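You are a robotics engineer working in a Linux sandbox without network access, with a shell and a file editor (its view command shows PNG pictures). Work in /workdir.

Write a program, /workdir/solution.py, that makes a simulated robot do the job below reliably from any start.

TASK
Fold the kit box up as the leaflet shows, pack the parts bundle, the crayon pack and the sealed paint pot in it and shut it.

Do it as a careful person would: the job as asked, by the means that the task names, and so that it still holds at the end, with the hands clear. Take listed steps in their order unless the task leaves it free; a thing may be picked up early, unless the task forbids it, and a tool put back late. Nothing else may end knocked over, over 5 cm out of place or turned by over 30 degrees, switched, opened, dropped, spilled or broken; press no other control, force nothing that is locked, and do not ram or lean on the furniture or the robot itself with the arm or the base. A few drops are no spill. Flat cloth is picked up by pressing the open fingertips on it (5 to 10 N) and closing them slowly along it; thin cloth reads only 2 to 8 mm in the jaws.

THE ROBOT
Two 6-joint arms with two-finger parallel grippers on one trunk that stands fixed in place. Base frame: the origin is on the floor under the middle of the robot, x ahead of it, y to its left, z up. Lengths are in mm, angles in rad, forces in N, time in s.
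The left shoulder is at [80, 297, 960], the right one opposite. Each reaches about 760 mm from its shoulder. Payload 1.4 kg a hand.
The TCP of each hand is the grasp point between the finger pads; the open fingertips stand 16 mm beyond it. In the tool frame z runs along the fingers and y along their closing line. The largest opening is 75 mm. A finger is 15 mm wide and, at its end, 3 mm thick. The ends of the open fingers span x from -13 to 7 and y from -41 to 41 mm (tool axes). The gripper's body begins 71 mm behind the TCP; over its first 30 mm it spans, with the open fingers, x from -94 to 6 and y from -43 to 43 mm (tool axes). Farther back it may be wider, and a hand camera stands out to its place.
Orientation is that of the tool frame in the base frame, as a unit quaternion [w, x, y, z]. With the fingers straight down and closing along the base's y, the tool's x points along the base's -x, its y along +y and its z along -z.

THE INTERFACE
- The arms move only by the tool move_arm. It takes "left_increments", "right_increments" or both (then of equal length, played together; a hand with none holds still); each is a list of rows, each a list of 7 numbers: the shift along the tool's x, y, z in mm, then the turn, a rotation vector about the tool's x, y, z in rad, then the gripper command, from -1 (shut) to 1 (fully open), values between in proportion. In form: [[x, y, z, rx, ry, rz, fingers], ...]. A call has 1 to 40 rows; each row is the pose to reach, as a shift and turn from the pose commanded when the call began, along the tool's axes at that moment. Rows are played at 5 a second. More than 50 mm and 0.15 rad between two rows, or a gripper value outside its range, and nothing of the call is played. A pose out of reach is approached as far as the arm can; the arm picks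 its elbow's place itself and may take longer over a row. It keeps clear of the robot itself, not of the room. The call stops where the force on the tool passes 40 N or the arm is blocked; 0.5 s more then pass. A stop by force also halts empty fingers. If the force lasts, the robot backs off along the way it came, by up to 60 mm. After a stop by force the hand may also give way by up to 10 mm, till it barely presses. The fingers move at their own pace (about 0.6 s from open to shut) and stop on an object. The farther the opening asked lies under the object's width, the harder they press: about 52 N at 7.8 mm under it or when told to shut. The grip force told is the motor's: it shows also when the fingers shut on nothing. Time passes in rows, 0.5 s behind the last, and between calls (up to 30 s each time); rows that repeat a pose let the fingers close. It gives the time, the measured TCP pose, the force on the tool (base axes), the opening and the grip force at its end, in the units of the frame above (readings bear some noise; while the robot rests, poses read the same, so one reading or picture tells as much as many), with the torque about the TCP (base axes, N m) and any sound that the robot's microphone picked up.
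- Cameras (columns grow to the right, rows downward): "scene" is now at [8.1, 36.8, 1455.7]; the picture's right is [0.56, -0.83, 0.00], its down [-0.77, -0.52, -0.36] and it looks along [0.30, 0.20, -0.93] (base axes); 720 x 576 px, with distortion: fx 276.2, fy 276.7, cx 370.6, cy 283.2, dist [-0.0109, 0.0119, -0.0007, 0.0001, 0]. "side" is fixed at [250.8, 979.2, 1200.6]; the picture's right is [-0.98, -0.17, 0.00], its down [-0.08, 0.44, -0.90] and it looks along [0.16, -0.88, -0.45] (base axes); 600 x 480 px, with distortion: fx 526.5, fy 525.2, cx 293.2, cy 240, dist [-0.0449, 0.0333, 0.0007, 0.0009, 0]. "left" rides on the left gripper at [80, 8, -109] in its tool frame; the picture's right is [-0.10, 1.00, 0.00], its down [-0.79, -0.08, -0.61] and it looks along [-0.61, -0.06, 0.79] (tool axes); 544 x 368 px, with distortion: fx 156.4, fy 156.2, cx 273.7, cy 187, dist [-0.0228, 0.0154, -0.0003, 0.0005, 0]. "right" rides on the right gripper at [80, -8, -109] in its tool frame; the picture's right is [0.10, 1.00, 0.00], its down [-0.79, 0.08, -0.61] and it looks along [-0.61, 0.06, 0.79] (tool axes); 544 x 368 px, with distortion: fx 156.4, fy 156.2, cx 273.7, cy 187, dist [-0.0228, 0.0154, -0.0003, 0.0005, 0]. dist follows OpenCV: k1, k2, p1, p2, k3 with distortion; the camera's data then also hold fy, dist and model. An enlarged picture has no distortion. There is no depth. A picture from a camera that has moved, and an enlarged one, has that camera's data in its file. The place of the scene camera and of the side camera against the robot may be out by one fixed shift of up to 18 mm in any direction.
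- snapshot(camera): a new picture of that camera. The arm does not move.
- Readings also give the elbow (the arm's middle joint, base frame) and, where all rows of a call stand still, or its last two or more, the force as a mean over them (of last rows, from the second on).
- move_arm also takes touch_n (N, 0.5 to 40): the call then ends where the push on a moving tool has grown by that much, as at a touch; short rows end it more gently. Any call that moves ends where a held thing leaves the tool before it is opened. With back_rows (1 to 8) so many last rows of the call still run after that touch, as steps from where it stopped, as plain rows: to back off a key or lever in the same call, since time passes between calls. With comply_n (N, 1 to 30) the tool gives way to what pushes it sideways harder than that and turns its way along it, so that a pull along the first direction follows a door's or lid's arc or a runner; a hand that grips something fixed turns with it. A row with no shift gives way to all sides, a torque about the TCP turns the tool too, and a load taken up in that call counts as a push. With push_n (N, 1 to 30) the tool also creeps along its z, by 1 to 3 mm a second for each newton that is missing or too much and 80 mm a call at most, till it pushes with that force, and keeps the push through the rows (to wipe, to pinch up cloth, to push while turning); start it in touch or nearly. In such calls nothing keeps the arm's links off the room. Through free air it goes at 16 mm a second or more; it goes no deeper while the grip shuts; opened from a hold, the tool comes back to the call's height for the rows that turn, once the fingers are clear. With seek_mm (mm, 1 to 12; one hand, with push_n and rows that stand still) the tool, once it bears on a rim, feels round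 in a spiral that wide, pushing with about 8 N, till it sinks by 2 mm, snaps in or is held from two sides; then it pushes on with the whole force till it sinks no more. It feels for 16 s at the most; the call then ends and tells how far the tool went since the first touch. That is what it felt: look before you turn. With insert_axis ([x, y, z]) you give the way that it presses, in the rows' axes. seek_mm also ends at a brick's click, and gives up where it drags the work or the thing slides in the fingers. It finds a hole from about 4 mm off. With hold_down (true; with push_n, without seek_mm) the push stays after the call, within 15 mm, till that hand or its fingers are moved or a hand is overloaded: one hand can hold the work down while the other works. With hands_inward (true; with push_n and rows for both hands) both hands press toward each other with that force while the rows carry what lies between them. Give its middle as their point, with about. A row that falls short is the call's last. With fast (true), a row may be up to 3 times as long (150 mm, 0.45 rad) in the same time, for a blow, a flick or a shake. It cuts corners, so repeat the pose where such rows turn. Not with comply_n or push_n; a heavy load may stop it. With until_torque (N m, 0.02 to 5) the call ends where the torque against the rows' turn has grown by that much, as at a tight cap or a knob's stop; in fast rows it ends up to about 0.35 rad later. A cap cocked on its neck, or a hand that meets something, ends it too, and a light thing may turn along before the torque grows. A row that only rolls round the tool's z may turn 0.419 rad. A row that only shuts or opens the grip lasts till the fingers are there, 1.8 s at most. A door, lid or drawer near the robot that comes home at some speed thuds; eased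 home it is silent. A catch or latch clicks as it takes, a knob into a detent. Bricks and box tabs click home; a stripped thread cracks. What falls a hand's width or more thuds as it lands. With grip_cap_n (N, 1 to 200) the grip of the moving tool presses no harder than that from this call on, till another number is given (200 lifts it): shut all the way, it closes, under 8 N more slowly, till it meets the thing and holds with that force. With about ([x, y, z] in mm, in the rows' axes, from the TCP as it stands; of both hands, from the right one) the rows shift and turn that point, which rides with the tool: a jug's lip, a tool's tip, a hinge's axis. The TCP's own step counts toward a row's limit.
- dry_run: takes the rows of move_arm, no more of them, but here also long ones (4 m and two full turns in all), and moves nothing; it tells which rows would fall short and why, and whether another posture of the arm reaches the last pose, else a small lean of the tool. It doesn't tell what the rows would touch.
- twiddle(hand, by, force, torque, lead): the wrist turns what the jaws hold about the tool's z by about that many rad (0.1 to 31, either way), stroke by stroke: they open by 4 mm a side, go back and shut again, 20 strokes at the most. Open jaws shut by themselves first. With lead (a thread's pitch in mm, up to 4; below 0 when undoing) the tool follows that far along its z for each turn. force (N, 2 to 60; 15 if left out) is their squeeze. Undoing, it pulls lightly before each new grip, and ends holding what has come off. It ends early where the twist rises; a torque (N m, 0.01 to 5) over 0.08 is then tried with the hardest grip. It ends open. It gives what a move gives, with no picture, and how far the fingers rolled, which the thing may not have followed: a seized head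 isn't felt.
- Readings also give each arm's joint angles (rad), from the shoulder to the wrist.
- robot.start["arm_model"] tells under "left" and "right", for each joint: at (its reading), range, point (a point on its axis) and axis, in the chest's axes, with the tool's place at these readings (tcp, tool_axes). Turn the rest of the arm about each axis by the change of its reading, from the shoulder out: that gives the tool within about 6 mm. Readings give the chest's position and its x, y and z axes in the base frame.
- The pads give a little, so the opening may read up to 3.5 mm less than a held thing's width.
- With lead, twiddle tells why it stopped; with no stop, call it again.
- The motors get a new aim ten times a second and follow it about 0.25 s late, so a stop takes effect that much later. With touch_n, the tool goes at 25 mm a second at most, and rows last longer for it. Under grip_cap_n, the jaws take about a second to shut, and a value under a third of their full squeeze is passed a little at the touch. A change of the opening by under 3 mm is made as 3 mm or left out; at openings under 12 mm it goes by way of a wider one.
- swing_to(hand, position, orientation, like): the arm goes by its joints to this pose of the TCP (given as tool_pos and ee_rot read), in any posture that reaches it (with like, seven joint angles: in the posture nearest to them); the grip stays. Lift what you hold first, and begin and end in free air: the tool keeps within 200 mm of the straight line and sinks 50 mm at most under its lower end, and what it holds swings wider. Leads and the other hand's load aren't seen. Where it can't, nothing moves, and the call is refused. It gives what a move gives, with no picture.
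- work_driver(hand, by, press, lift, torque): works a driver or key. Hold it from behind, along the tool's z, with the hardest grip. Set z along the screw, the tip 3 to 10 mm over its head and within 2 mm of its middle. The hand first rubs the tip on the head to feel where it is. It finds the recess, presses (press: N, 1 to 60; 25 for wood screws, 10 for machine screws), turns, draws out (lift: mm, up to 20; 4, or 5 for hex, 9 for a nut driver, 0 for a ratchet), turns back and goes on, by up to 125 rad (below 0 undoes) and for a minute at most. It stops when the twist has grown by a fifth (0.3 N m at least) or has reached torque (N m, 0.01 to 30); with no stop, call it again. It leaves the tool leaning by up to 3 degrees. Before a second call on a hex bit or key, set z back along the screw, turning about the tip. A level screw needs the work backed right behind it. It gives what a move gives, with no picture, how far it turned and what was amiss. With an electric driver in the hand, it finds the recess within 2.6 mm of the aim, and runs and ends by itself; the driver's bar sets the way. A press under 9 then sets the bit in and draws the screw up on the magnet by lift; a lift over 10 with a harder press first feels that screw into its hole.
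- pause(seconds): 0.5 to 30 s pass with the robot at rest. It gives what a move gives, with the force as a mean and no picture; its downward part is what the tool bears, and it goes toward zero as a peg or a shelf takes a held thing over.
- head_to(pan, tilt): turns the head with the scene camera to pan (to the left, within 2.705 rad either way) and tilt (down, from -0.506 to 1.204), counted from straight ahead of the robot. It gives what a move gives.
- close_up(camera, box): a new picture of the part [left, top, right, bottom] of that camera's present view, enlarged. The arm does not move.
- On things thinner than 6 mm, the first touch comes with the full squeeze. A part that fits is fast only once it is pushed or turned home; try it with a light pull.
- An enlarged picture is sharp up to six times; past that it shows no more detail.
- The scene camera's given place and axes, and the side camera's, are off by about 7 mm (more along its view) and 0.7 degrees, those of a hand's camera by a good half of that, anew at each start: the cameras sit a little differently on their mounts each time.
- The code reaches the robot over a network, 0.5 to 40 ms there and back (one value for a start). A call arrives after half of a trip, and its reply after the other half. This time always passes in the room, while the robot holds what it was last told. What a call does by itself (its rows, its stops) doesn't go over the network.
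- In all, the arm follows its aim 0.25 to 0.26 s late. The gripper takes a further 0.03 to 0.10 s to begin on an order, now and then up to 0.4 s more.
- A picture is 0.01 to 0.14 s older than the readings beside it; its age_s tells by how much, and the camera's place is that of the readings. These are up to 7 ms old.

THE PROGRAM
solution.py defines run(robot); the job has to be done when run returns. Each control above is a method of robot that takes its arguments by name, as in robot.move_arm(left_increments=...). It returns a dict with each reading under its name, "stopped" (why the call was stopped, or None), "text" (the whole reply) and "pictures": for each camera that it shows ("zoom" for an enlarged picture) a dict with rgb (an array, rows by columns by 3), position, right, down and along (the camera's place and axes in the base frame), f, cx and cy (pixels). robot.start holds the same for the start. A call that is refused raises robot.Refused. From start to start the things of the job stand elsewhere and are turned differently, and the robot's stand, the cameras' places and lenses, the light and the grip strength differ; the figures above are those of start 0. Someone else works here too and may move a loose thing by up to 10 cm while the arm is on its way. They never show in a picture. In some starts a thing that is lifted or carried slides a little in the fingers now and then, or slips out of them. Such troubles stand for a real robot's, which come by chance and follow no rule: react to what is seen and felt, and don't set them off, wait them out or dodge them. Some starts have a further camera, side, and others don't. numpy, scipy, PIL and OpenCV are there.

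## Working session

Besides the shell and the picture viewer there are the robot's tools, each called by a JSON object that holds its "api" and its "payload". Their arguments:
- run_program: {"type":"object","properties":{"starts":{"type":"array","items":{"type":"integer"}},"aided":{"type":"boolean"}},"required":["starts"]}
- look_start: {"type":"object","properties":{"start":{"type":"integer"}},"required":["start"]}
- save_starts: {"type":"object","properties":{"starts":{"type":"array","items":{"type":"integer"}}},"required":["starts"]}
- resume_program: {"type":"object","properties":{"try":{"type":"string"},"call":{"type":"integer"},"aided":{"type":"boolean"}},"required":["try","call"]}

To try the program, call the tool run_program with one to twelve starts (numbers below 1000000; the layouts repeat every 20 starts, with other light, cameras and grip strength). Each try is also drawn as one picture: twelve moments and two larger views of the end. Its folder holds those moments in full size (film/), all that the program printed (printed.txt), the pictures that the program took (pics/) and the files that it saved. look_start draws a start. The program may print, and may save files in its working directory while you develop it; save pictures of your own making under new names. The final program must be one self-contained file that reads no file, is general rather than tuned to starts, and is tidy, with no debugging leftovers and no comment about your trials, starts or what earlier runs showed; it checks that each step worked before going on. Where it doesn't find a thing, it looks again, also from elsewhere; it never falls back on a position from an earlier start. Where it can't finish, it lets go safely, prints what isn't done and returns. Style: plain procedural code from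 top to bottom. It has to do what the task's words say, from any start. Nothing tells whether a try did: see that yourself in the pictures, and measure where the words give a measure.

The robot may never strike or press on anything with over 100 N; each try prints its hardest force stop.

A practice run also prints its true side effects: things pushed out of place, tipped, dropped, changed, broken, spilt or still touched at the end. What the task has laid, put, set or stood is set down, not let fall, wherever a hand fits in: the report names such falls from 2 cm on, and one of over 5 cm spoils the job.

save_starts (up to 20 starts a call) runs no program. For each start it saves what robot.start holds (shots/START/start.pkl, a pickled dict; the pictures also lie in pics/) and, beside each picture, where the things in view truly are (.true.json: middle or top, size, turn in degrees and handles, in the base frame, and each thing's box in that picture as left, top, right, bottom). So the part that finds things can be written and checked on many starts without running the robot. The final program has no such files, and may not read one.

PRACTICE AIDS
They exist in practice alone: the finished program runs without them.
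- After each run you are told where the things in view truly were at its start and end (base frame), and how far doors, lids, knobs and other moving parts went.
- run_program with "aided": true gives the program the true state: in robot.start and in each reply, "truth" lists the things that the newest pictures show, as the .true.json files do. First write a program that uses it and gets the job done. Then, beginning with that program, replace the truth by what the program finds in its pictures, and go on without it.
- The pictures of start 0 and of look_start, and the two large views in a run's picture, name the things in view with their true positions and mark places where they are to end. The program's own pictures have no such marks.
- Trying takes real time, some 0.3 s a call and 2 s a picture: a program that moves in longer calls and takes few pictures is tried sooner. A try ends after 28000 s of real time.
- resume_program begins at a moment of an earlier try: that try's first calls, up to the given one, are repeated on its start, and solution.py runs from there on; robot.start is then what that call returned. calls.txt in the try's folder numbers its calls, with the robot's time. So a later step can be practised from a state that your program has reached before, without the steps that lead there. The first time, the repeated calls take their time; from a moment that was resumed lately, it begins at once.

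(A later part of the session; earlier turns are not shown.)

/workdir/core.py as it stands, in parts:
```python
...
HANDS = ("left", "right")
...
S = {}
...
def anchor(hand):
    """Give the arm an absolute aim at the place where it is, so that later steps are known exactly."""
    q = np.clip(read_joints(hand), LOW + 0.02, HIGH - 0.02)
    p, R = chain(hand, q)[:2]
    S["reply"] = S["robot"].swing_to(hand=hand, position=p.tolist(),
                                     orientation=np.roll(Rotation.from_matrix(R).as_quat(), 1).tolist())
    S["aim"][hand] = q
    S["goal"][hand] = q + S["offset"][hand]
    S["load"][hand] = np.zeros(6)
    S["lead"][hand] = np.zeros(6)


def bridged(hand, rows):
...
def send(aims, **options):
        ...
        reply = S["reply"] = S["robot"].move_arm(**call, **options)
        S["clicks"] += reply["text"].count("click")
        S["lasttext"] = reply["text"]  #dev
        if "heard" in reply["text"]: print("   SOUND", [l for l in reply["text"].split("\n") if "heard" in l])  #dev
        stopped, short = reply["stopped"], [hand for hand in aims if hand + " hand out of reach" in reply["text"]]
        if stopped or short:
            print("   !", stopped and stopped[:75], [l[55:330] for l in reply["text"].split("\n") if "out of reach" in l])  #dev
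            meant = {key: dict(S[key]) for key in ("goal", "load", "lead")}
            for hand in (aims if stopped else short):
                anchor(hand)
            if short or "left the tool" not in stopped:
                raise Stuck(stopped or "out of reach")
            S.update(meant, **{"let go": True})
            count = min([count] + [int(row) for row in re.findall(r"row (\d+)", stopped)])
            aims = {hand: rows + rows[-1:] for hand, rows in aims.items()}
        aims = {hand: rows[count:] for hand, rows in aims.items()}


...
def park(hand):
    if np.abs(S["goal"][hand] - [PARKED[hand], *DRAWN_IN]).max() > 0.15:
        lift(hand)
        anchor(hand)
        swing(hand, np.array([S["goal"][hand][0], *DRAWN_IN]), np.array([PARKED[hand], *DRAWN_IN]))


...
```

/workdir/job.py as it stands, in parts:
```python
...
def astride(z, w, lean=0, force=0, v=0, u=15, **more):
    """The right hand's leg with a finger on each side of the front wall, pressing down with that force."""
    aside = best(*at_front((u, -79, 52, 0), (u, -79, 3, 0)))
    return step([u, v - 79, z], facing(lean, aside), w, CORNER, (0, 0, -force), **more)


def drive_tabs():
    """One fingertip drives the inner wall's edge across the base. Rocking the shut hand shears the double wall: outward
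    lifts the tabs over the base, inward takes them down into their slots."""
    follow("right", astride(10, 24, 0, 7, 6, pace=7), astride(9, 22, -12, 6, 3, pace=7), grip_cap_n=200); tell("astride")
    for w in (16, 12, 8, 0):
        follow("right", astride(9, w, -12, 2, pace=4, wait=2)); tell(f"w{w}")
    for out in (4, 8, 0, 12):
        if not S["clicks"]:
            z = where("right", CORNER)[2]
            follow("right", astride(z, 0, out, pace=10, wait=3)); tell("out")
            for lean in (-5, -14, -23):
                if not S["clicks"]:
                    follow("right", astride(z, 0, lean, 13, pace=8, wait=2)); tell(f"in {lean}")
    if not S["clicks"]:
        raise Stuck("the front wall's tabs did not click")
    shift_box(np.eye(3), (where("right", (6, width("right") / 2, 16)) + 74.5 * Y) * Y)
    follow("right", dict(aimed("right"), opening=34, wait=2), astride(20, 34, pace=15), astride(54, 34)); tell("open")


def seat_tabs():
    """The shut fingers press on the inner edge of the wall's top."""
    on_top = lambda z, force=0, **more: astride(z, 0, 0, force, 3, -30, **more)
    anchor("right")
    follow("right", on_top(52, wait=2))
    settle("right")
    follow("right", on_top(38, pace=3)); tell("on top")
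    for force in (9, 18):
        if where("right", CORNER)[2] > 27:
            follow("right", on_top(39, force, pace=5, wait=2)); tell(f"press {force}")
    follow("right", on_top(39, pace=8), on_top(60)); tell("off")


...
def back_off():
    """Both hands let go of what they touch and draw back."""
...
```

```bash
cd /workdir && cat pack.py dev.py go.py show.sh
```

```text
from job import *

# The goods: length, width and height, and the place in the box.
GOODS = {"parts bundle": ((84, 50, 16), (30, 32)), "crayon pack": ((74, 40, 17), (32, -33)), "paint pot": ((38, 38, 24), (-42, 0))}
CORNER = (6, 0, 16)


def marks(name, yaw, flank):
    """Seen from above: where one of the goods is light, and where it is coloured. Its side shows as far as `flank`."""
    at = np.stack(np.meshgrid(*[np.arange(-64, 65)] * 2, indexing="ij"), axis=-1)
    block = lambda l, w, side=0: np.any([(np.abs((at - side * k * flank) @ rot(np.radians(yaw) * Z)[:2, :2]) < [l / 2, w / 2]).all(axis=-1)
                                         for k in (0, 0.5, 1)], axis=0)
    disc = lambda radius, side=0: np.linalg.norm(at - side * flank, axis=-1) < radius
    if name == "paint pot":
        return (disc(19.5) | disc(19.5, 0.25)) & ~disc(14.5), disc(13)
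    if name == "parts bundle":
        return block(38, 51, 0.3), block(76, 42) & ~block(44, 50)
    return block(75, 41, 1), block(70, 36)


def locate(cam, name, near, within):
    """The place (u, v) and heading of one of the goods in a picture, and how well it matches (up to 1)."""
    high, eye, floor = GOODS[name][0][2], cam["position"], 5
    seen = colours(cam, near, within + 64, floor + high, dimmest=-0.5)
    light = seen["white"] | seen["yellow"] & (name == "crayon pack")
    light = cv2.morphologyEx(np.float32(light), cv2.MORPH_CLOSE, np.ones((3, 3)))
    coloured = {"paint pot": seen["orange"] | seen["yellow"] | seen["card"], "parts bundle": seen["card"], "crayon pack": seen["yellow"]}
    share = lambda image, mask: cv2.matchTemplate(np.float32(image), np.float32(mask / mask.sum()), cv2.TM_CCORR)
    found = []
    for yaw in (0,) if name == "paint pot" else range(0, 180, 3):
        mark, rest = marks(name, yaw, (eye[:2] - near[:2]) * high / (eye[2] - floor))
        around = (cv2.dilate(np.uint8(mark), np.ones((11, 11))) > 0) & ~mark
        match = share(light, mark) - share(light, around) - 0.5 * share(~coloured[name], rest)
        found.append((match.max(), *(near[:2] - within + np.unravel_index(match.argmax(), match.shape)), yaw))
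    return np.array(max(found)[1:]), max(found)[0]


def find_goods():
    """With both arms parked, the head's camera finds the three goods, and the box if that has been moved."""
    for hand in HANDS:
        park(hand)
    found = {}
    for pan, spot in ((0.15, (540, 10)), (-0.3, (500, -200)), (0.5, (500, 200)), (0, (330, 0))):
        S["reply"] = S["robot"].head_to(pan=pan, tilt=1.05)
        near, cam = to_box(np.array([*spot, TABLE]), np.eye(3))[0], scene_picture()
        R, t, _, count = find_box(cam, S["angle"], doubt=(4, 0.008)); print("  scene box", t, count, np.degrees(rotvec(R)[2]))  #dev
        if count >= 40 and np.linalg.norm(t) + 100 * np.linalg.norm(rotvec(R)) > 20:
            shift_box(R, t)
            found = {}
            continue
        middle, size = project(cam, near), np.array(cam["rgb"].shape[1::-1])
        cam = scene_picture([int(k) for k in (*np.maximum(middle - size / 5.5, 0), *np.minimum(middle + size / 5.5, size))])
        for name in GOODS:
            x, match = locate(cam, name, near, 310); told_good(name, x, match, cam)  #dev
            if match > 0.5 and name not in found:
                found[name] = x
        if len(found) == len(GOODS):
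            return found
    raise Stuck("not all the goods are to be seen")


def extent(name, yaw):
    """Half of what one of the goods takes up along u and v."""
    half = np.array(GOODS[name][0][:2]) / 2
    return half if name == "paint pot" else np.abs(rot(np.radians(yaw) * Z)[:2, :2]) @ half


def spare(spots, half, others):
    """The least gap that a thing at each of these spots leaves to the box's walls and to the other goods."""
    gaps = [(np.abs(spots - x[:2]) - half - extent(name, x[2])).max(axis=-1) for name, x in others.items()]
    return np.min([([87, 74] - np.abs(spots - [0, 3]) - half).min(axis=-1), *gaps], axis=0)


def beside(name, p, camera, tilt, z, **more):
    """The leg that has the fingers on both sides of one of the goods at p, with their lowest corners at height z, or
    as much higher as keeps the camera off the table."""
    ahead = np.interp(tilt, (0, 40, 55), (14, -2, -5)) + (0 if name == "paint pot" else 10)
    return step([*p[:2], max(z, tilt - 39)] + ahead * heading(camera), axes(camera, tilt, camera), point=CORNER, **more)


def room_for(hand, *legs):
    return min(pose_joints(hand, leg["p"], leg["R"], leg["point"])[1] for leg in legs)


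def plan_grasp(name, x, slot, hands, room=0.06):
    """The hand, the camera's heading and the least tilt with which one of the goods can be taken and put in its slot."""
    for hand in hands:
        cameras = [toward_shoulder(hand, np.array([*x[:2], 0]))[0]] if name == "paint pot" else [x[2], x[2] + 180]
        for tilt in range(16, 58 if name == "paint pot" else 38, 3):
            for camera in cameras:
                legs = [beside(name, *way, tilt, z) for way in ((x, camera), (slot, 180)) for z in (0, 54)]
                u, v, z = legs[0]["p"] + legs[0]["R"] @ (HAND_BALLS[2, :3] - CORNER)
                if room_for(hand, *legs) > room and (z > 58 or abs(u) > 122 or v < -110):
                    return hand, camera, tilt


def aim_at(hand, name, x):
    """From above it, the hand's camera tells where one of the goods is."""
    cam = in_box_frame(hand, hand_picture(hand))
    x, match = locate(cam, name, x, 125); told_good(name, x, match, cam)  #dev
    if match < 0.42:
        raise Stuck(f"the {name} is not to be seen")
    return x


def on_top(name, x, z=0, **more):
    """The right hand's leg that has its shut fingertips on the near end of a flat thing, leaning as little as will reach."""
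    (length, _, high), middle = GOODS[name][0], np.array([*x[:2], 0])
    back = toward_shoulder("right", middle)[0]
    along = heading(x[2]) * np.sign(heading(x[2]) @ heading(back))
    legs = [step(middle + (length / 2 - 17) * along + (high + 5 + z) * Z, axes(back + 90, lean, back), 0, **more) for lean in range(10, 66, 4)]
    return next((leg for leg in legs if room_for("right", leg, raised(leg, 35 - z)) > 0.04), legs[-1])


def draw_near(name, x, slot):
    """What lies too far off to be gripped is drawn nearer with the fingertips on its top."""
    travel("right", on_top(name, x, 35))
    x = aim_at("right", name, x)
    leg = on_top(name, x, pace=8)
    back = heading(toward_shoulder("right", leg["p"])[0])
    far = next((far for far in range(20, 150, 10) if plan_grasp(name, x + far * back, slot, ["right"])), 150) + 15
    end = dict(leg, p=leg["p"] + far * back - 5 * Z, push=-4 * Z, wait=2)
    follow("right", raised(leg, 35, pace=20), raised(leg, 10, pace=12))
    settle("right", 2)
    follow("right", raised(leg, -5, pace=4), dict(leg, p=leg["p"] - 3 * Z, push=-5 * Z, wait=1)); say("right", "on top")
    follow("right", end); say("right", "drawn")
    follow("right", raised(end, 0), raised(end, 40))


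def put_in(name, x, packed):
    """Take one of the goods and set it down in the box, clear of those that are packed."""
    (_, wide, _), usual = GOODS[name]
    spots = np.stack(np.meshgrid(np.arange(-70, 71, 2), np.arange(-55, 56, 2)), axis=-1).reshape(-1, 2)
    slot = spots[(np.minimum(spare(spots, extent(name, 0) + [0, 6], packed), 4) - np.linalg.norm(spots - usual, axis=1) / 40).argmax()]
    plan = plan_grasp(name, x, slot, HANDS[::-1]); print("  plan", name, x, slot, plan)  #dev
    if not plan:
        return draw_near(name, x, slot)
    hand, camera, tilt = plan
    travel(hand, beside(name, x, camera, tilt, 60, opening=wide + 24))
    x = aim_at(hand, name, x)
    plan = plan_grasp(name, x, slot, [hand], 0.01)
    if not plan:
        raise Stuck(f"the {name} is out of reach")
    at = lambda z, **more: beside(name, x, *plan[1:], z, **more)
    over = lambda z, **more: beside(name, slot, 180, plan[2], z, **more)
    follow(hand, at(54), at(32, pace=12))
    settle(hand, 1.5)
    follow(hand, at(1, pace=6, wait=1)); say(hand, "down", CORNER)
    if where(hand, CORNER)[2] > at(7)["p"][2] + 8:
        raise Stuck(f"the fingers did not get round the {name}")
    follow(hand, at(2, opening=0, wait=6), grip_cap_n=28); say(hand, "grip", CORNER)
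    if abs(width(hand) - wide + 2) > 6:
        raise Stuck(f"the fingers did not get hold of the {name}")
    way_back = [pose_joints(hand, leg["p"], leg["R"], CORNER)[0] for leg in (at(54), at(20), at(2))]
    try:
        follow(hand, at(54, pace=12), over(54, pace=18)); say(hand, "over", CORNER)
        look(hand)
        follow(hand, over(54))
    except Stuck:
        swing(hand, *way_back)
        raise
    if width(hand) < wide - 10:
        raise Stuck(f"the {name} slipped out of the fingers")
    follow(hand, over(30, pace=10))
    settle(hand, 1.5)
    follow(hand, over(3, pace=6), over(3, push=-2 * Z, wait=2)); say(hand, "set", CORNER)
    follow(hand, over(3, opening=wide + 9, wait=3), over(54, pace=12)); say(hand, "off", CORNER)


def pack():
    """Till all the goods lie in the box, the nearest one that does not is put in."""
    slots = "right", {0: [beside(name, slot, 180, 34, z) for name, (_, slot) in GOODS.items() for z in (0, 54)]}
    for _ in range(12):
        arrange(slots, *push_stages(SHUTTING))
        free_front()
        goods = find_goods()
        packed = {name: x for name, x in goods.items()
                  if spare(x[:2], extent(name, x[2]), {other: y for other, y in goods.items() if other != name}) > -4}
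        if len(packed) == len(goods):
            return
        name = min(goods.keys() - packed.keys(), key=lambda name: toward_shoulder("right", goods[name] * [1, 1, 0])[1])
        keep(f"good{S['robot'].n}")
        try:
            put_in(name, goods[name], packed)
        except Stuck as trouble:
            print("FAIL", trouble)  #dev
            back_off()
    raise Stuck("not all the goods are in the box")


def run(robot):
    steps = [("folding the box", (fold_tray, fold_back, fold_lid)), ("packing the goods", (lambda: attempt(pack, tries=2),)),
             ("shutting the box", (lambda: attempt(shut),))]
    begin(robot)
    try:
        attempt(calibrate)
        keep("cal")
        while steps:
            for part in steps[0][1]:
                part()
            keep(steps[0][0].split()[0])
            steps.pop(0)
    except (Stuck, robot.Refused) as trouble:
        print(f"Not done: {', '.join(name for name, _ in steps)} ({trouble}).")
        S["holds"] = False
        back_off()
    for hand in HANDS:
        park(hand)
import pickle,sys,glob,time
from see import *
np.set_printoptions(precision=1,suppress=True,linewidth=170)
def truth(r=None): return {t['name'].replace('kit box ',''):t for t in (r or S['reply']).get('truth',[])}
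SH={'left side':'LS','right side':'RS','left front ear':'LFE','right front ear':'RFE','front wall':'FW','wall top':'WT','inner wall':'IW','left back ear':'LBE','right back ear':'RBE','back wall':'BW','lid':'LID','left lid wing':'LW','right lid wing':'RW','lid flap':'FL','flap':'FL','left wing':'LW','right wing':'RW'}
def angles():
    t=truth(); b=t.get('kit box')
    la=S.setdefault('la',{}); ch=[k for k in SH if k in t and abs(t[k]['now']-la.get(k,0))>1.5]
    la.update({k:t[k]['now'] for k in ch})
    s=' '.join(f"{SH[k]}={t[k]['now']:.0f}" for k in ch)
    if b:
        k=(b['centre'],b['yaw'],b['tilt'])
        if k!=S.get('lastb'): s+=" box %d,%d,%d %d t%s"%(*k[0],k[1],k[2])
        S['lastb']=k
    return s
class Count:
    def __init__(s,robot,n=0): s.robot=robot; s.n=n; s.start=robot.start; s.Refused=robot.Refused
    def __getattr__(s,k):
        f=getattr(s.robot,k)
        def g(**kw):
            s.n+=1; r=f(**kw)
            if 'truth' in r: S.setdefault('tr',{}).update(truth(r))
            return r
        return g
def keep(name='state'):
    S['n']=S['robot'].n; print('KEEP',name,'call',S['n'],'t',S['reply']['clock'],summary())
    pickle.dump({k:v for k,v in S.items() if k not in('robot','told')},open(name+'.pkl','wb'))
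def summary():
    t=S.get('tr',{}); b=t.get('kit box')
    return ' '.join(f"{SH[k]}={t[k]['now']:.0f}" for k in SH if k in t and abs(t[k]['now'])>3)+(' box %d,%d %d'%(*b['centre'][:2],b['yaw']) if b else '')
def restore(robot,f):
    a,b=f.split('/'); S.update(pickle.load(open(glob.glob(f'/workdir/runs/{a}*/{b}.pkl')[0],'rb'))); S['robot']=Count(robot,S['n']); S['told']=told_
def say(h,tag='',point=TIP):
    r=S['reply']; R=to_box(*chain(h,true_joints(h))[:2])[1]
    print(tag,h[0],where(h,point),'lean',np.degrees(np.arcsin(-R[:2,2])).round(0),'F',(S['box'][0].T@r[h+'_wrist_force']).round(0),'w%.1f'%r[h+'_width'],angles())
def pic(p=(0,0,20),half=110,cam='side'):
    if not S.get('pics') or cam not in S['cams']: return
    c=S['cams'][cam]; u,v=project(c,to_base(np.array(p,float),np.eye(3))[0]); H,W=c['rgb'].shape[:2]
    hv=half*H/W; u=np.clip(u,half,W-half); v=np.clip(v,hv,H-hv)
    return S['robot'].close_up(camera=cam,box=[int(u-half),int(v-hv),int(u+half),int(v+hv)])['pictures']['zoom']
def begin(robot):
    wake(Count(robot)); S['cams']=robot.start['pictures']; S['told']=told_
def overlay(cam,fit,k=2):
    R,t,ang,_=fit; view=carried(cam,R.T,-R.T@t)
    im=cv2.resize(cam['rgb'][...,::-1].copy(),None,fx=k,fy=k)
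    n,p,w=silhouette(view,ang)
    for q in project(view,folded(n,p,ang)): cv2.circle(im,tuple(((q+.5)*k*16-8).astype(int).tolist()),16,(0,255,0),-1,cv2.LINE_AA,4)
    return im
def told_(hand,picture,free,guesses,fits):
    true={k.replace('lid wing','wing').replace('lid flap','flap'):v['now'] for k,v in S.get('tr',{}).items() if 'now' in v}
    R,t,ang,n=max(fits,key=lambda f:f[3]); b=S.get('tr',{}).get('kit box'); RB,tB=S['box']
    pickle.dump(dict(cam=in_box_frame(hand,picture),prior=dict(S['angle']),free=free,guesses=guesses,true=true,fits=fits,box=S['box'],hand=hand,tb=b),open(f"look{S['robot'].n:03d}.pkl",'wb'))
    err=(RB.T@(tB+RB@t-[*b['centre'][:2],740]))[:2].round(0) if b else ''
    print(f"  look{S['robot'].n}",hand[0],[f[3] for f in fits],t[:2].round(0),'%.1f'%np.degrees(rotvec(R)[2]),'err',err,' '.join(f'{SH[k]}={ang[k]:.0f}/{true.get(k,np.nan):.0f}' for k in free))
def told_good(name,x,match,cam):
    tr=S.get('tr',{}); t=tr.get(name.replace('paint','sealed paint')); b=tr.get('kit box'); s=''
    if t and b:
        p=rot(-np.radians(b['yaw'])*Z)@(np.array(t['centre'])-[*b['centre'][:2],740]); s='true %s %d'%(p.round(),(t['yaw']-b['yaw'])%180)
    pickle.dump(dict(cam=cam,name=name,x=x,s=s),open(f"good{S['robot'].n:03d}{name[:2]+name[3]}.pkl",'wb'))
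    print(f"  good{S['robot'].n}",name,x.round(),'%.2f'%match,s)
def tell(t):
    T=truth(); a=[T[k]['now'] for k in ('front wall','wall top','inner wall') if k in T]; r=S['reply']; s=''
    if len(a)==3:
        c=np.radians(np.cumsum(a)); L=np.array([37.2,6.7,37.4]); s='v%.1f drop%.2f'%(-81.5-L@np.cos(c),2.23-(L@np.sin(c)-1.35*abs(np.cos(c[2]))))
    print('tab',t,'g%.0f w%.1f'%(r['right_grip_force'],r['right_width']),where('right',(6,0,16)),'Fz%.0f'%r['right_wrist_force'][2],a,s)
"go.py 'python statements' : write solution.py for an experiment"
import sys
body='\n        '.join(sys.argv[1:])
open('/workdir/solution.py','w').write(f'''import sys,traceback; sys.path.insert(0,'/workdir')
from pack import *
def run(robot):
    try:
        {body}
    except Stuck as e: print('END',e)
    except Exception: traceback.print_exc(file=sys.stdout)
    print('\\n'*1200+' '*1200)
''')
#!/bin/bash
# show.sh pattern [run] : lines of a run's starts (default newest run)
r=${2:-$(ls runs | tail -1 | cut -c1-3)}
for d in runs/${r}*; do echo "== $d"; grep -E "$1" $d/printed.txt | grep -v '^ *$' | sed 's/\. / /g; s/\.\]/]/g; s/\[ */[/g; s/  */ /g; s/,74[0-9] / /; s/ t0$//' | cut -c1-${W:-130}; done
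```

```bash
cd /workdir && cat see.py
```

```text
from core import *
told = lambda *a: S.get('told', lambda *a: None)(*a)  #dev

# The kit box in its own frame (u across, v toward the lid), measured flat: each panel's parent, a point
# of its hinge, the heading in which it lies from that hinge, and its outline.
CARD, SIDE = 2.7, 37.2


def mirrored(outline):
    return [(-u, v) for u, v in outline[::-1]]


def both(outline):
    return outline + mirrored(outline)


PANELS = {
    "base": (None, (0, 0), 0, both([(94.3, -81.5), (94.3, 81.5)])),
    "front wall": ("base", (0, -81.5), -90, both([(95.4, -118.7), (95.4, -87), (94.3, -81.5)])),
    "wall top": ("front wall", (0, -118.7), -90, both([(91, -125.4), (91.4, -118.7)])),
    "inner wall": ("wall top", (0, -125.4), -90,
                   both([(34.3, -160), (36, -162.8), (67.9, -162.8), (69.3, -160), (88.5, -160), (91, -125.4)])),
    "back wall": ("base", (0, 81.5), 90, both([(94.3, 81.5), (94.3, 118.5)])),
    "lid": ("back wall", (0, 118.5), 90, both([(90.3, 118.5), (90.3, 271.8)])),
    "flap": ("lid", (0, 271.8), 90, both([(84.8, 271.8), (73.4, 301.4)])),
}
for name, parent, (u, v), lies, outline in (
        ("side", "base", (94, 0), 0, [(94, -79), (131.2, -79), (131.2, 79), (94, 79)]),
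        ("front ear", "side", (113, -78.1), -90, [(97.4, -78.1), (97.4, -125.2), (119, -125.2), (129.4, -105.4), (129.4, -78.1)]),
        ("back ear", "side", (113, 78.1), 90, [(129.4, 78.1), (129.4, 103.1), (119, 123), (97.7, 123), (97.7, 78.1)]),
        ("wing", "lid", (89.4, 195), 0,
         [(89.4, 125.3), (99, 128.9), (109.5, 140.3), (118.9, 157.5), (118.9, 254.5), (89.4, 266.1)])):
    PANELS["right " + name] = (parent.replace("side", "right side"), (u, v), lies, outline)
    PANELS["left " + name] = (parent.replace("side", "left side"), (-u, v), 180 - lies, mirrored(outline))

CELL = 4
HEAD_DOUBT = (18, 0.012)

# The table's tint, and the tints of all that lies on it against the table's.
BLUE = (-0.145, -0.14, 4.9)
TINTS = {"table": (0, 0), "board": (-0.03, 0.26), "white": (0.165, 0.2), "card": (0.315, 0.44),
         "yellow": (0.22, 0.9), "orange": (0.75, 0.65)}


def tray_pose(tilt, rise=0):
    """Rotation and shift of the tray, tipped back by `tilt`, with the back wall rising by `rise` from the lid (degrees)."""
    R, wall = rot(-np.radians(tilt) * X), rot(-np.radians(rise) * X)
    return R, [0, 118.5, CARD / 2] - 37 * wall @ Y - R @ [0, 81.5, CARD / 2]


def panel_pose(name, angles):
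    """Rotation and shift that take a panel from the flat blank to where these hinge angles (degrees) put it."""
    parent, (u, v), lies, _ = PANELS[name]
    if parent is None:
        return tray_pose(angles.get("tilt", 0), max(0, angles.get("tilt", 0) - max(0, angles.get("back wall", 0))))
    R0, t0 = panel_pose(parent, angles)
    R, hinge = rot(np.radians(angles.get(name, 0)) * heading(lies - 90)), np.array([u, v, CARD / 2])
    return R0 @ R, t0 + R0 @ (hinge - R @ hinge)


def project(cam, points):
    d = np.asarray(points, float) - cam["position"]
    depth = np.maximum(d @ cam["along"], 1.0)
    x, y = d @ cam["right"] / depth, d @ cam["down"] / depth
    k1, k2, p1, p2, k3 = cam.get("dist", np.zeros(5))
    r2 = np.minimum(x * x + y * y, 6.0)
    k = 1 + r2 * (k1 + r2 * (k2 + r2 * k3))
    x, y = x * k + 2 * p1 * x * y + p2 * (r2 + 2 * x * x), y * k + 2 * p2 * x * y + p1 * (r2 + 2 * y * y)
    return np.stack([cam["cx"] + cam["f"] * x, cam["cy"] + cam.get("fy", cam["f"]) * y], axis=-1)


def carried(cam, R, t):
    """The camera's data after the rigid motion x -> R x + t."""
    return dict(cam, position=R @ cam["position"] + t, **{k: R @ cam[k] for k in ("right", "down", "along")})


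def hand_picture(hand, box=None):
    """A picture of the hand's camera, with the camera's data in the tool's frame."""
    robot = S["robot"]
    cam = robot.close_up(camera=hand, box=box)["pictures"]["zoom"] if box else robot.snapshot(camera=hand)["pictures"][hand]
    p, R = chain(hand, read_joints(hand))[:2]
    cam = carried(cam, R.T, -R.T @ p)
    return dict(cam, position=S["eye"].get(hand, cam["position"]))


def in_box_frame(hand, cam):
    p, R = to_box(*chain(hand, true_joints(hand))[:2])
    return carried(cam, R, p)


def find_eye(hand):
    """Place the hand's camera against the fingers, from the open fingertips seen over the card."""
    cam = hand_picture(hand, [194, 122, 354, 230])
    half = S["reply"][hand + "_width"] / 2 + 0.85
    tips, seen = np.array([[5, -half, 16], [5, half, 16]]), []
    along, across = np.meshgrid(np.arange(-18, 16, 0.125), np.arange(-16, 16, 0.125), indexing="ij")
    for tip in tips:
        at = project(cam, tip)
        up = unit(at - project(cam, tip + [0, np.sign(tip[1]) * 1.5, -15])) * cam["f"] / 145
        side = np.array([-up[1], up[0]])
        grid = at + along[..., None] * up + across[..., None] * side
        patch = map_coordinates(cam["rgb"][..., 0].astype(np.float32), [grid[..., 1], grid[..., 0]], order=1)
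        patch = cv2.GaussianBlur(patch, (0, 0), 1.5)
        dark = (patch < np.percentile(patch, [3, 70]).mean()).astype(np.uint8)
        count, labels = cv2.connectedComponents(cv2.morphologyEx(dark, cv2.MORPH_OPEN, np.ones((9, 9))))
        finger = labels == 1 + np.argmax(np.bincount(labels[:16].ravel(), minlength=count + 1)[1:])
        top = np.nonzero(finger.any(axis=1))[0].max(initial=12)
        middle = np.nonzero(finger[top - 10:top - 4])[1].mean()
        seen.append(at + along[top, 0] * up + (middle * 0.125 - 16) * side)
    fit = least_squares(lambda d: (project(cam, tips - d) - seen).ravel(), np.zeros(3))
    if np.abs(fit.fun).max() * 145 / cam["f"] < 1.2 and np.abs(fit.x).max() < 16:
        S["eye"][hand] = cam["position"] + fit.x


def silhouette(cam, angles):
    """Points on the box's outline as this camera sees it: their panels, flat places and edge directions."""
    mask = np.zeros(cam["rgb"].shape[:2], np.uint8)
    names, places, ways = [], [], []
    for name, (_, _, _, outline) in PANELS.items():
        R, t = panel_pose(name, angles)
        eye, flat, ring = R.T @ (cam["position"] - t), np.pad(outline, ((0, 0), (0, 1))), []
        for a, b in zip(flat, np.roll(flat, -1, axis=0)):
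            length, across = np.linalg.norm(b - a), np.cross(b - a, Z)
            rim_shows = across @ (eye - a) * (across @ (a - flat.mean(axis=0))) > 0
            a, b = np.array([a, b]) + CARD * Z * ((eye[2] > 0) != rim_shows)
            ring += list(np.linspace(a, b, int(length / 20) + 2))
            for s in np.linspace(3, length - 3, int(length / 6)) if length > 12 else []:
                names.append(name), places.append(a + (b - a) * s / length), ways.append((b - a) / length)
        cv2.fillPoly(mask, [np.clip(project(cam, np.array(ring) @ R.T + t), -4000, 4000).round().astype(np.int32)], 1)
    names, places, ways = np.array(names), np.array(places), np.array(ways)
    points = folded(names, places, angles)
    at = project(cam, points)
    way = project(cam, folded(names, places + ways, angles)) - at
    normal = way[:, ::-1] * [1, -1] / np.maximum(np.linalg.norm(way, axis=1, keepdims=True), 1e-6)
    reach = 2 + 3 * cam["f"] / np.linalg.norm(points - cam["position"], axis=1, keepdims=True)
    ahead, behind = (map_coordinates(mask, (at + s * reach * normal).T[::-1], order=0, cval=1) for s in (1, -1))
    keep = (ahead != behind) & ((points - cam["position"]) @ cam["along"] > 30)
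    return names[keep], places[keep], (ways * np.where(ahead, -1, 1)[:, None])[keep]


def folded(names, places, angles):
    points = np.empty_like(places)
    for name in set(names):
        R, t = panel_pose(name, angles)
        points[names == name] = places[names == name] @ R.T + t
    return points


def fit_box(cam, angles, unknown=(), doubt=(1.2, 0.008)):
    """Fit the box's outline to the edges of the card in a picture; folded hinges may be a little off, unknown ones far,
    and the camera's height and tilt by `doubt`.

    Gives the box's turn and shift, its hinge angles, and a count of the outline's points that lie on an edge."""
    picture = cv2.GaussianBlur(cam["rgb"].astype(np.float32), (0, 0), 0.7)
    brown = cv2.morphologyEx(picture[..., 0] - picture[..., 2], cv2.MORPH_CLOSE, np.ones((5, 5)))
    free = [name for name in PANELS if name in unknown or angles.get(name, 0)]
    x = np.zeros(6 + len(free))
    spread = np.array([40, 40, *doubt, doubt[1], 0.2] + [0.3 if name in unknown else 0.04 for name in free])

    def state(x):
        R = rot(x[3:6])
        return carried(cam, R.T, -R.T @ x[:3]), {**angles, **{n: angles.get(n, 0) + np.degrees(a) for n, a in zip(free, x[6:])}}

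    def pixels(x, places):
        view, now = state(x)
        return project(view, folded(names, places, now))

    for reach in (24, 12, 6, 3, 2):
        view, now = state(x)
        names, places, ways = silhouette(view, now)
        if len(names) < 8:
            return rot(x[3:6]), x[:3], now, 0
        at = pixels(x, places)
        way = pixels(x, places + ways) - at
        normal = way[:, ::-1] * [1, -1] / np.linalg.norm(way, axis=1, keepdims=True)
        scale = cam["f"] / ((folded(names, places, now) - view["position"]) @ view["along"])
        half = max(3, int(reach * np.median(scale)))
        steps = np.arange(-half - 2, half + 2.1, 0.5)
        profile = map_coordinates(brown, (at[:, None] + normal[:, None] * steps[:, None]).T[::-1], order=1, cval=np.nan).T
        drop, steps = np.nan_to_num(profile[:, :-4] - profile[:, 4:]), steps[2:-2]
        best = np.clip(np.argmax(drop * (1 - 0.3 * np.abs(steps) / half), axis=1), 1, len(steps) - 2)
        before, peak, after = (drop[np.arange(len(best)), best + k] for k in (-1, 0, 1))
        fine = np.clip(0.25 * (before - after) / np.minimum(before - 2 * peak + after, -1e-6), -0.5, 0.5)
        edge = at + normal * (steps[best] + fine)[:, None]
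        for _ in range(4):
            at = pixels(x, places)
            miss = ((edge - at) * normal).sum(axis=1)
            slope = np.array([((pixels(x + d, places) - at) * normal).sum(axis=1) * 1e4 for d in np.eye(len(x)) * 1e-4]).T
            weight = (peak > 22) / (1 + (miss / (scale * max(0.6, reach / 3))) ** 2) ** 2 / max(1.0, reach / 3) ** 2
            stiff = np.diag(spread ** -2.0)
            x = x + np.linalg.solve(slope.T @ (slope * weight[:, None]) + stiff, slope.T @ (weight * miss) - stiff @ x)
    good = (peak > 22) & (np.abs(miss) < np.maximum(scale, 0.8))
    crowd = (np.linalg.norm(at[:, None] - at, axis=2) < 7 * scale[:, None]).sum(axis=1)
    share = np.minimum(1, 3 / crowd) * np.isfinite(profile).all(axis=1)
    return rot(x[3:6]), x[:3], state(x)[1], int(share @ np.where(good, 1, -0.25))


def top_view(cam, centre, half, height, cell):
    """The picture as seen from straight above on the plane at that height: rows along u, columns along v."""
    u, v = np.meshgrid(*[c + np.arange(-half, half, cell) for c in centre[:2]], indexing="ij")
    at = project(cam, np.stack([u, v, np.full(u.shape, height)], axis=-1)).astype(np.float32)
    return cv2.remap(cam["rgb"], at[..., 0], at[..., 1], cv2.INTER_LINEAR)


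def tints(rgb):
    """Red over green, green over blue, and brightness, as logarithms."""
    r, g, b = np.log(cv2.GaussianBlur(rgb.astype(np.float32), (0, 0), 0.8) + 8).transpose(2, 0, 1)
    return np.stack([r - g, g - b, g], axis=-1)


def colours(cam, centre, half, height=0.0, cell=1, dimmest=0.1):
    """Which cells of the top view have each of the colours, judged against the table's blue, as is the dimmest white."""
    whole = tints(cam["rgb"]).reshape(-1, 3)
    blue = whole[(whole[:, 0] + whole[:, 1] < -0.2) & (whole[:, 1] < -0.02)]
    tint = tints(top_view(cam, centre, half, height, cell)) - (np.median(blue, axis=0) if len(blue) > 500 else BLUE)
    nearest = np.linalg.norm(tint[..., None, :2] - list(TINTS.values()), axis=-1).argmin(axis=-1)
    return {name: (nearest == k) & (tint[..., 2] > (dimmest if name == "white" else -1.0)) for k, name in enumerate(TINTS)}


def corners(angles):
    """Each panel's corners, with the box folded to these angles."""
    return [np.pad(outline, ((0, 0), (0, 1))) @ R.T + t for name, (_, _, _, outline) in PANELS.items()
            for R, t in [panel_pose(name, angles)]]


def search_box(cam, angles, within, turns):
    """The turn and shift with which the box's outline best parts card from table, and how well it does."""
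    half = 360
    seen = colours(cam, np.zeros(3), half + within, cell=CELL)
    image = np.float32(seen["card"]) - (seen["table"] | seen["board"])
    eye, band, found = cam["position"], np.ones((7, 7)), []
    for turn in np.radians(turns):
        mask = np.zeros((2 * half // CELL,) * 2, np.float32)
        for points in corners(angles):
            points = points @ rot(turn * Z).T
            flat = eye[:2] + (points - eye)[:, :2] * eye[2] / np.maximum(eye[2] - points[:, 2:], 0.3 * eye[2])
            cv2.fillPoly(mask, [((flat[:, ::-1] + half) / CELL).round().astype(np.int32)], 1)
        match = cv2.matchTemplate(image, 2 * mask - cv2.erode(mask, band) - cv2.dilate(mask, band), cv2.TM_CCORR)
        found.append((match.max(), turn, *(np.array(np.unravel_index(match.argmax(), match.shape)) * CELL - within)))
    score, turn, u, v = max(found)
    return rot(turn * Z), np.array([u, v, 0.0]), score


def find_box(cam, angles, free=(), **more):
    """Fit the box where it is believed to be, and also where its colour is, in case it has been moved."""
    fit = fit_box(cam, angles, free, **more)
    R0, t0, _ = search_box(cam, angles, 120, range(-36, 37, 6))
    if np.linalg.norm(t0 - fit[1]) + 150 * np.linalg.norm(rotvec(R0.T @ fit[0])) > 18:
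        R, t, found, count = fit_box(carried(cam, R0.T, -R0.T @ t0), angles, free, **more)
        if count > 1.15 * fit[3] + 5:
            return R0 @ R, t0 + R0 @ t, found, count
    return fit


def shift_box(R, t):
    RB, tB = S["box"]
    S["box"] = (RB @ rot(Z * rotvec(R)[2]), tB + RB @ (t * [1, 1, 0]))


def look(hand, *free, guesses=()):
    """Bring the box's place and these hinges' angles up to date from the hand's camera. Gives the first one's angle,
    for which the fit also starts from the guesses."""
    picture = hand_picture(hand)
    R, t, angles, count = find_box(in_box_frame(hand, picture), S["angle"], free)
    fits = [(R, t, angles, count)]
    for guess in guesses:
        R1, t1, angles, count = fit_box(carried(in_box_frame(hand, picture), R.T, -R.T @ t), {**S["angle"], free[0]: guess}, free)
        fits.append((R @ R1, t + R @ t1, angles, count - 3))
    R, t, angles, count = max(fits, key=lambda fit: fit[3])
    told(hand, picture, free, guesses, fits)  #dev
    if count >= 15:
        shift_box(R, t)
        S["angle"] = angles
    elif free:
        raise Stuck("the box is not to be seen")
    return angles[free[0]] if free else None


def scene_picture(box=None):
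    """A picture of the head's camera, with the camera's data in the box's frame."""
    robot = S["robot"]
    cam = robot.close_up(camera="scene", box=box)["pictures"]["zoom"] if box else robot.snapshot(camera="scene")["pictures"]["scene"]
    return in_scene_frame(cam)


def in_scene_frame(cam):
    RB, tB = S["box"]
    return carried(carried(cam, *S["head error"]), RB.T, -RB.T @ tB)


def spot_box():
    """With both arms parked, the head's camera finds the box anywhere before the robot. Gives the picture, and the
    box's pose as seen in it."""
    for hand in HANDS:
        park(hand)
    for pan in (0.15, 0.7, -0.4):
        S["reply"] = S["robot"].head_to(pan=pan, tilt=1.05)
        raw = S["robot"].snapshot(camera="scene")["pictures"]["scene"]
        S["box"] = (np.eye(3), np.array([400, 120, TABLE]))
        shift_box(*search_box(in_scene_frame(raw), S["angle"], 320, range(0, 360, 5))[:2])
        R, t, _, count = fit_box(in_scene_frame(raw), S["angle"], doubt=HEAD_DOUBT)
        pose = to_base(t, R)
        shift_box(R, t)
        if count >= 40:
            return raw, pose
    raise Stuck("the box is not to be seen")


def map_table(raw):
    """Maps of the table: the distance to the leaflet and the board of goods, and the distance inside its edge."""
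    seen = colours(carried(carried(raw, *S["head error"]), np.eye(3), -TABLE * Z), np.array([500, 0]), 700, cell=CELL)
    blank = np.zeros(seen["table"].shape, np.uint8)
    for points in corners({}):
        cv2.fillPoly(blank, [cells(S["box"][1] + points @ S["box"][0].T)[:, ::-1].round().astype(np.int32)], 1)
    blank[:int(cells(np.array([215, 0]))[0])] = 1
    blank = cv2.dilate(blank, np.ones((3, 3))) > 0
    things = np.uint8((seen["white"] | seen["board"] | seen["yellow"]) & ~blank)
    things = cv2.morphologyEx(cv2.morphologyEx(things, cv2.MORPH_OPEN, np.ones((3, 3))), cv2.MORPH_CLOSE, np.ones((9, 9)))
    table = cv2.morphologyEx(things | seen["table"] | blank, cv2.MORPH_CLOSE, np.ones((5, 5)))
    depth = lambda mask: CELL * (cv2.distanceTransform(mask, cv2.DIST_L2, 5) - cv2.distanceTransform(1 - mask, cv2.DIST_L2, 5))
    S.update(clear=-depth(things), table=depth(table))


def cells(points):
    return (points[..., :2] - [-200, -700]) / CELL


def lookup(name, points):
    """A map's values at these points of the base frame."""
    return map_coordinates(S[name], np.moveaxis(cells(points), -1, 0), order=1, mode="nearest")


def fit_arms(looks, box):
    """The joints' offsets and the box's place that explain where the cameras saw the tools."""
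    def misses(x):
        RB, rows = rot(Z * x[3]) @ box[0], []
        for hand, q, p, R in looks:
            p1, R1 = chain(hand, q + x[4:].reshape(2, 6)[HANDS.index(hand)])[:2]
            rows += [p1 - box[1] - x[:3] - RB @ p, 150 * rotvec(R1 @ (RB @ R).T)]
        return np.concatenate(rows + [x[:4] / [12, 12, 3, 0.03], x[4:] / np.tile([0.025, 0.03, 0.03, 0.04, 0.04, 0.06], 2)])

    fit = least_squares(misses, np.zeros(16), loss="soft_l1", f_scale=2.0)
    S["box"] = (rot(Z * fit.x[3]) @ box[0], box[1] + fit.x[:3])
    for hand, offset in zip(HANDS, fit.x[4:].reshape(2, 6)):
        S["goal"][hand] = S["goal"][hand] + offset - S["offset"][hand]
        S["offset"][hand] = offset
    return np.abs(fit.fun[:-16]).max()


def calibrate():
    """Both hands look at the flat blank from several postures, which tells how arms and cameras differ from their readings."""
    S["head error"] = (np.eye(3), np.zeros(3))
    spot_box()
    box, looks, miss = S["box"], [], 0
    views = {"right": (((0, 0, 45), 0, 0, 0), ((-40, 40, 50), -50, 10, 60), ((0, -40, 45), 50, 10, -60)),
             "left": (((0, 0, 45), 0, 0, 0), ((-30, -30, 45), 60, 22, 150), ((40, -30, 45), -60, 22, -90),
                      ((10, 20, 50), -10, 25, 0))}
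    for hand in ("right", "left"):
        for p, turn, lean, way in views[hand]:
            back, far = toward_shoulder(hand, p)
            R = rot(np.radians(lean) * heading(back + way + 90)) @ axes(back + turn, np.clip((far - 420) / 4, 0, 35), back)
            leg = step(p + max(0, far - 565) * heading(back), R, 75)
            if hand not in S["eye"] or not any(seen[0] == hand for seen in looks):
                travel(hand, leg)
            elif margins(hand, {0: [leg]}, place()[None]).min() > 0:
                follow(hand, dict(leg, wait=1))
            if hand not in S["eye"]:
                find_eye(hand)
            R, t, _, count = find_box(in_box_frame(hand, hand_picture(hand)), {}, doubt=(7.5, 0.05))
            if count >= 50 and hand in S["eye"]:
                tcp, tool = to_box(*chain(hand, true_joints(hand))[:2])
                looks.append((hand, read_joints(hand), R.T @ (tcp - t), R.T @ tool))
                miss = fit_arms(looks, box)
            else:
                shift_box(R, t)
            print("  cal", hand[0], count, t, "%.1f" % miss, S["eye"].get(hand))  #dev
        park(hand)
    true = S["box"]
    raw, (t, R) = spot_box()
    if len(looks) < 5 or miss > 8 or np.linalg.norm(S["box"][1] - box[1]) + 150 * np.linalg.norm(rotvec(box[0].T @ S["box"][0])) > 10:
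        raise Stuck("the looks at the blank don't agree")
    S["head error"], S["box"] = (true[0] @ R.T, true[1] - true[0] @ R.T @ t), true
    map_table(raw)


def place():
    """The box's x, y and heading (degrees)."""
    return np.array([*S["box"][1][:2], np.degrees(rotvec(S["box"][0])[2])])


def frames(places):
    return rot(np.radians(places[:, 2:]) * Z), np.column_stack([places[:, :2], np.full(len(places), S["box"][1][2])])


def margins(hand, options, places):
    """For each option's legs and each place of the box: the least room to the joints' limits, the robot's shelf and the
    things on the table (rad, or 100 mm)."""
    (RB, tB), rooms = frames(places), []
    for legs in options.values():
        R = RB[:, None] @ [leg["R"] for leg in legs]
        tips = tB[:, None] + [leg["p"] for leg in legs] @ RB.swapaxes(1, 2)
        p = tips - np.einsum("nmij,mj->nmi", R, [leg["point"] for leg in legs])
        balls = p[:, :, None] + HAND_BALLS[:, :3] @ R.swapaxes(2, 3)
        gap = (np.hypot(*np.maximum(balls[..., ::2] - SHELF, 0).T).T - HAND_BALLS[:, 3]).min(axis=2)
        gap += [2 * leg["push"][2] for leg in legs]
        if "clear" in S:
            gap = np.minimum(gap, lookup("clear", tips) + 0.6 * (tips[..., 2] - TABLE) - 8)
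        rooms.append(np.minimum(solve(hand, p, R)[1], gap / 100).min(axis=1))
    return np.array(rooms)
```

```bash
cd /workdir && cp core.py core_v5.py && cp job.py job_v5.py && cp pack.py pack_v5.py && python3 - <<'E'
import re
s=open('core.py').read()
s=s.replace('''    S["reply"] = S["robot"].swing_to(hand=hand, position=p.tolist(),
                                     orientation=np.roll(Rotation.from_matrix(R).as_quat(), 1).tolist())
    S["aim"][hand] = q
    S["goal"]''','''    try:
        S["reply"] = S["robot"].swing_to(hand=hand, position=p.tolist(),
                                         orientation=np.roll(Rotation.from_matrix(R).as_quat(), 1).tolist())
        S["aim"][hand] = q
    except S["robot"].Refused:
        print("   ! anchor refused", hand)  #dev
        S["aim"].setdefault(hand, q)
    S["goal"]''')
s=s.replace('''            for hand in (aims if stopped else short):
                anchor(hand)''','''            for hand in (aims if stopped else short):
                del S["aim"][hand]
                anchor(hand)''')
open('core.py','w').write(s)
s=open('job.py').read()
s=s.replace("for out in (4, 8, 0, 12):","for out in (8, 12, 4, 0, 12):")
s=s.replace('''    on_top = lambda z, force=0, **more: astride(z, 0, 0, force, 3, -30, **more)''','''    on_top = lambda z, force=0, **more: astride(z, 0, 0, force, 3.5, -30, **more)''')
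open('job.py','w').write(s)
s=open('pack.py').read()
s=s.replace('''        S["holds"] = False
        back_off()
    for hand in HANDS:
        park(hand)''','''    S["holds"] = False
    for leave in [back_off] * bool(steps) + [lambda: park("left"), lambda: park("right")]:
        try:
            leave()
        except (Stuck, robot.Refused) as trouble:
            print(f"A hand could not be drawn back all the way ({trouble}).")''')
open('pack.py','w').write(s)
E
python3 go.py "import pack as P; P.run(robot)"; cat mockall.sh
```

```text
#!/bin/bash
cd /workdir
OMP_NUM_THREADS=1 python3 mock.py 0 1 2 3 4 5 6 7 8 9 > /tmp/ma.txt 2>&1 &
OMP_NUM_THREADS=1 python3 mock.py 10 11 12 13 14 15 16 17 18 19 > /tmp/mb.txt 2>&1 &
wait; cat /tmp/ma.txt /tmp/mb.txt | sed 's/\. / /g; s/\.\]/]/g; s/\[ */[/g; s/  */ /g' | cut -c1-170
```

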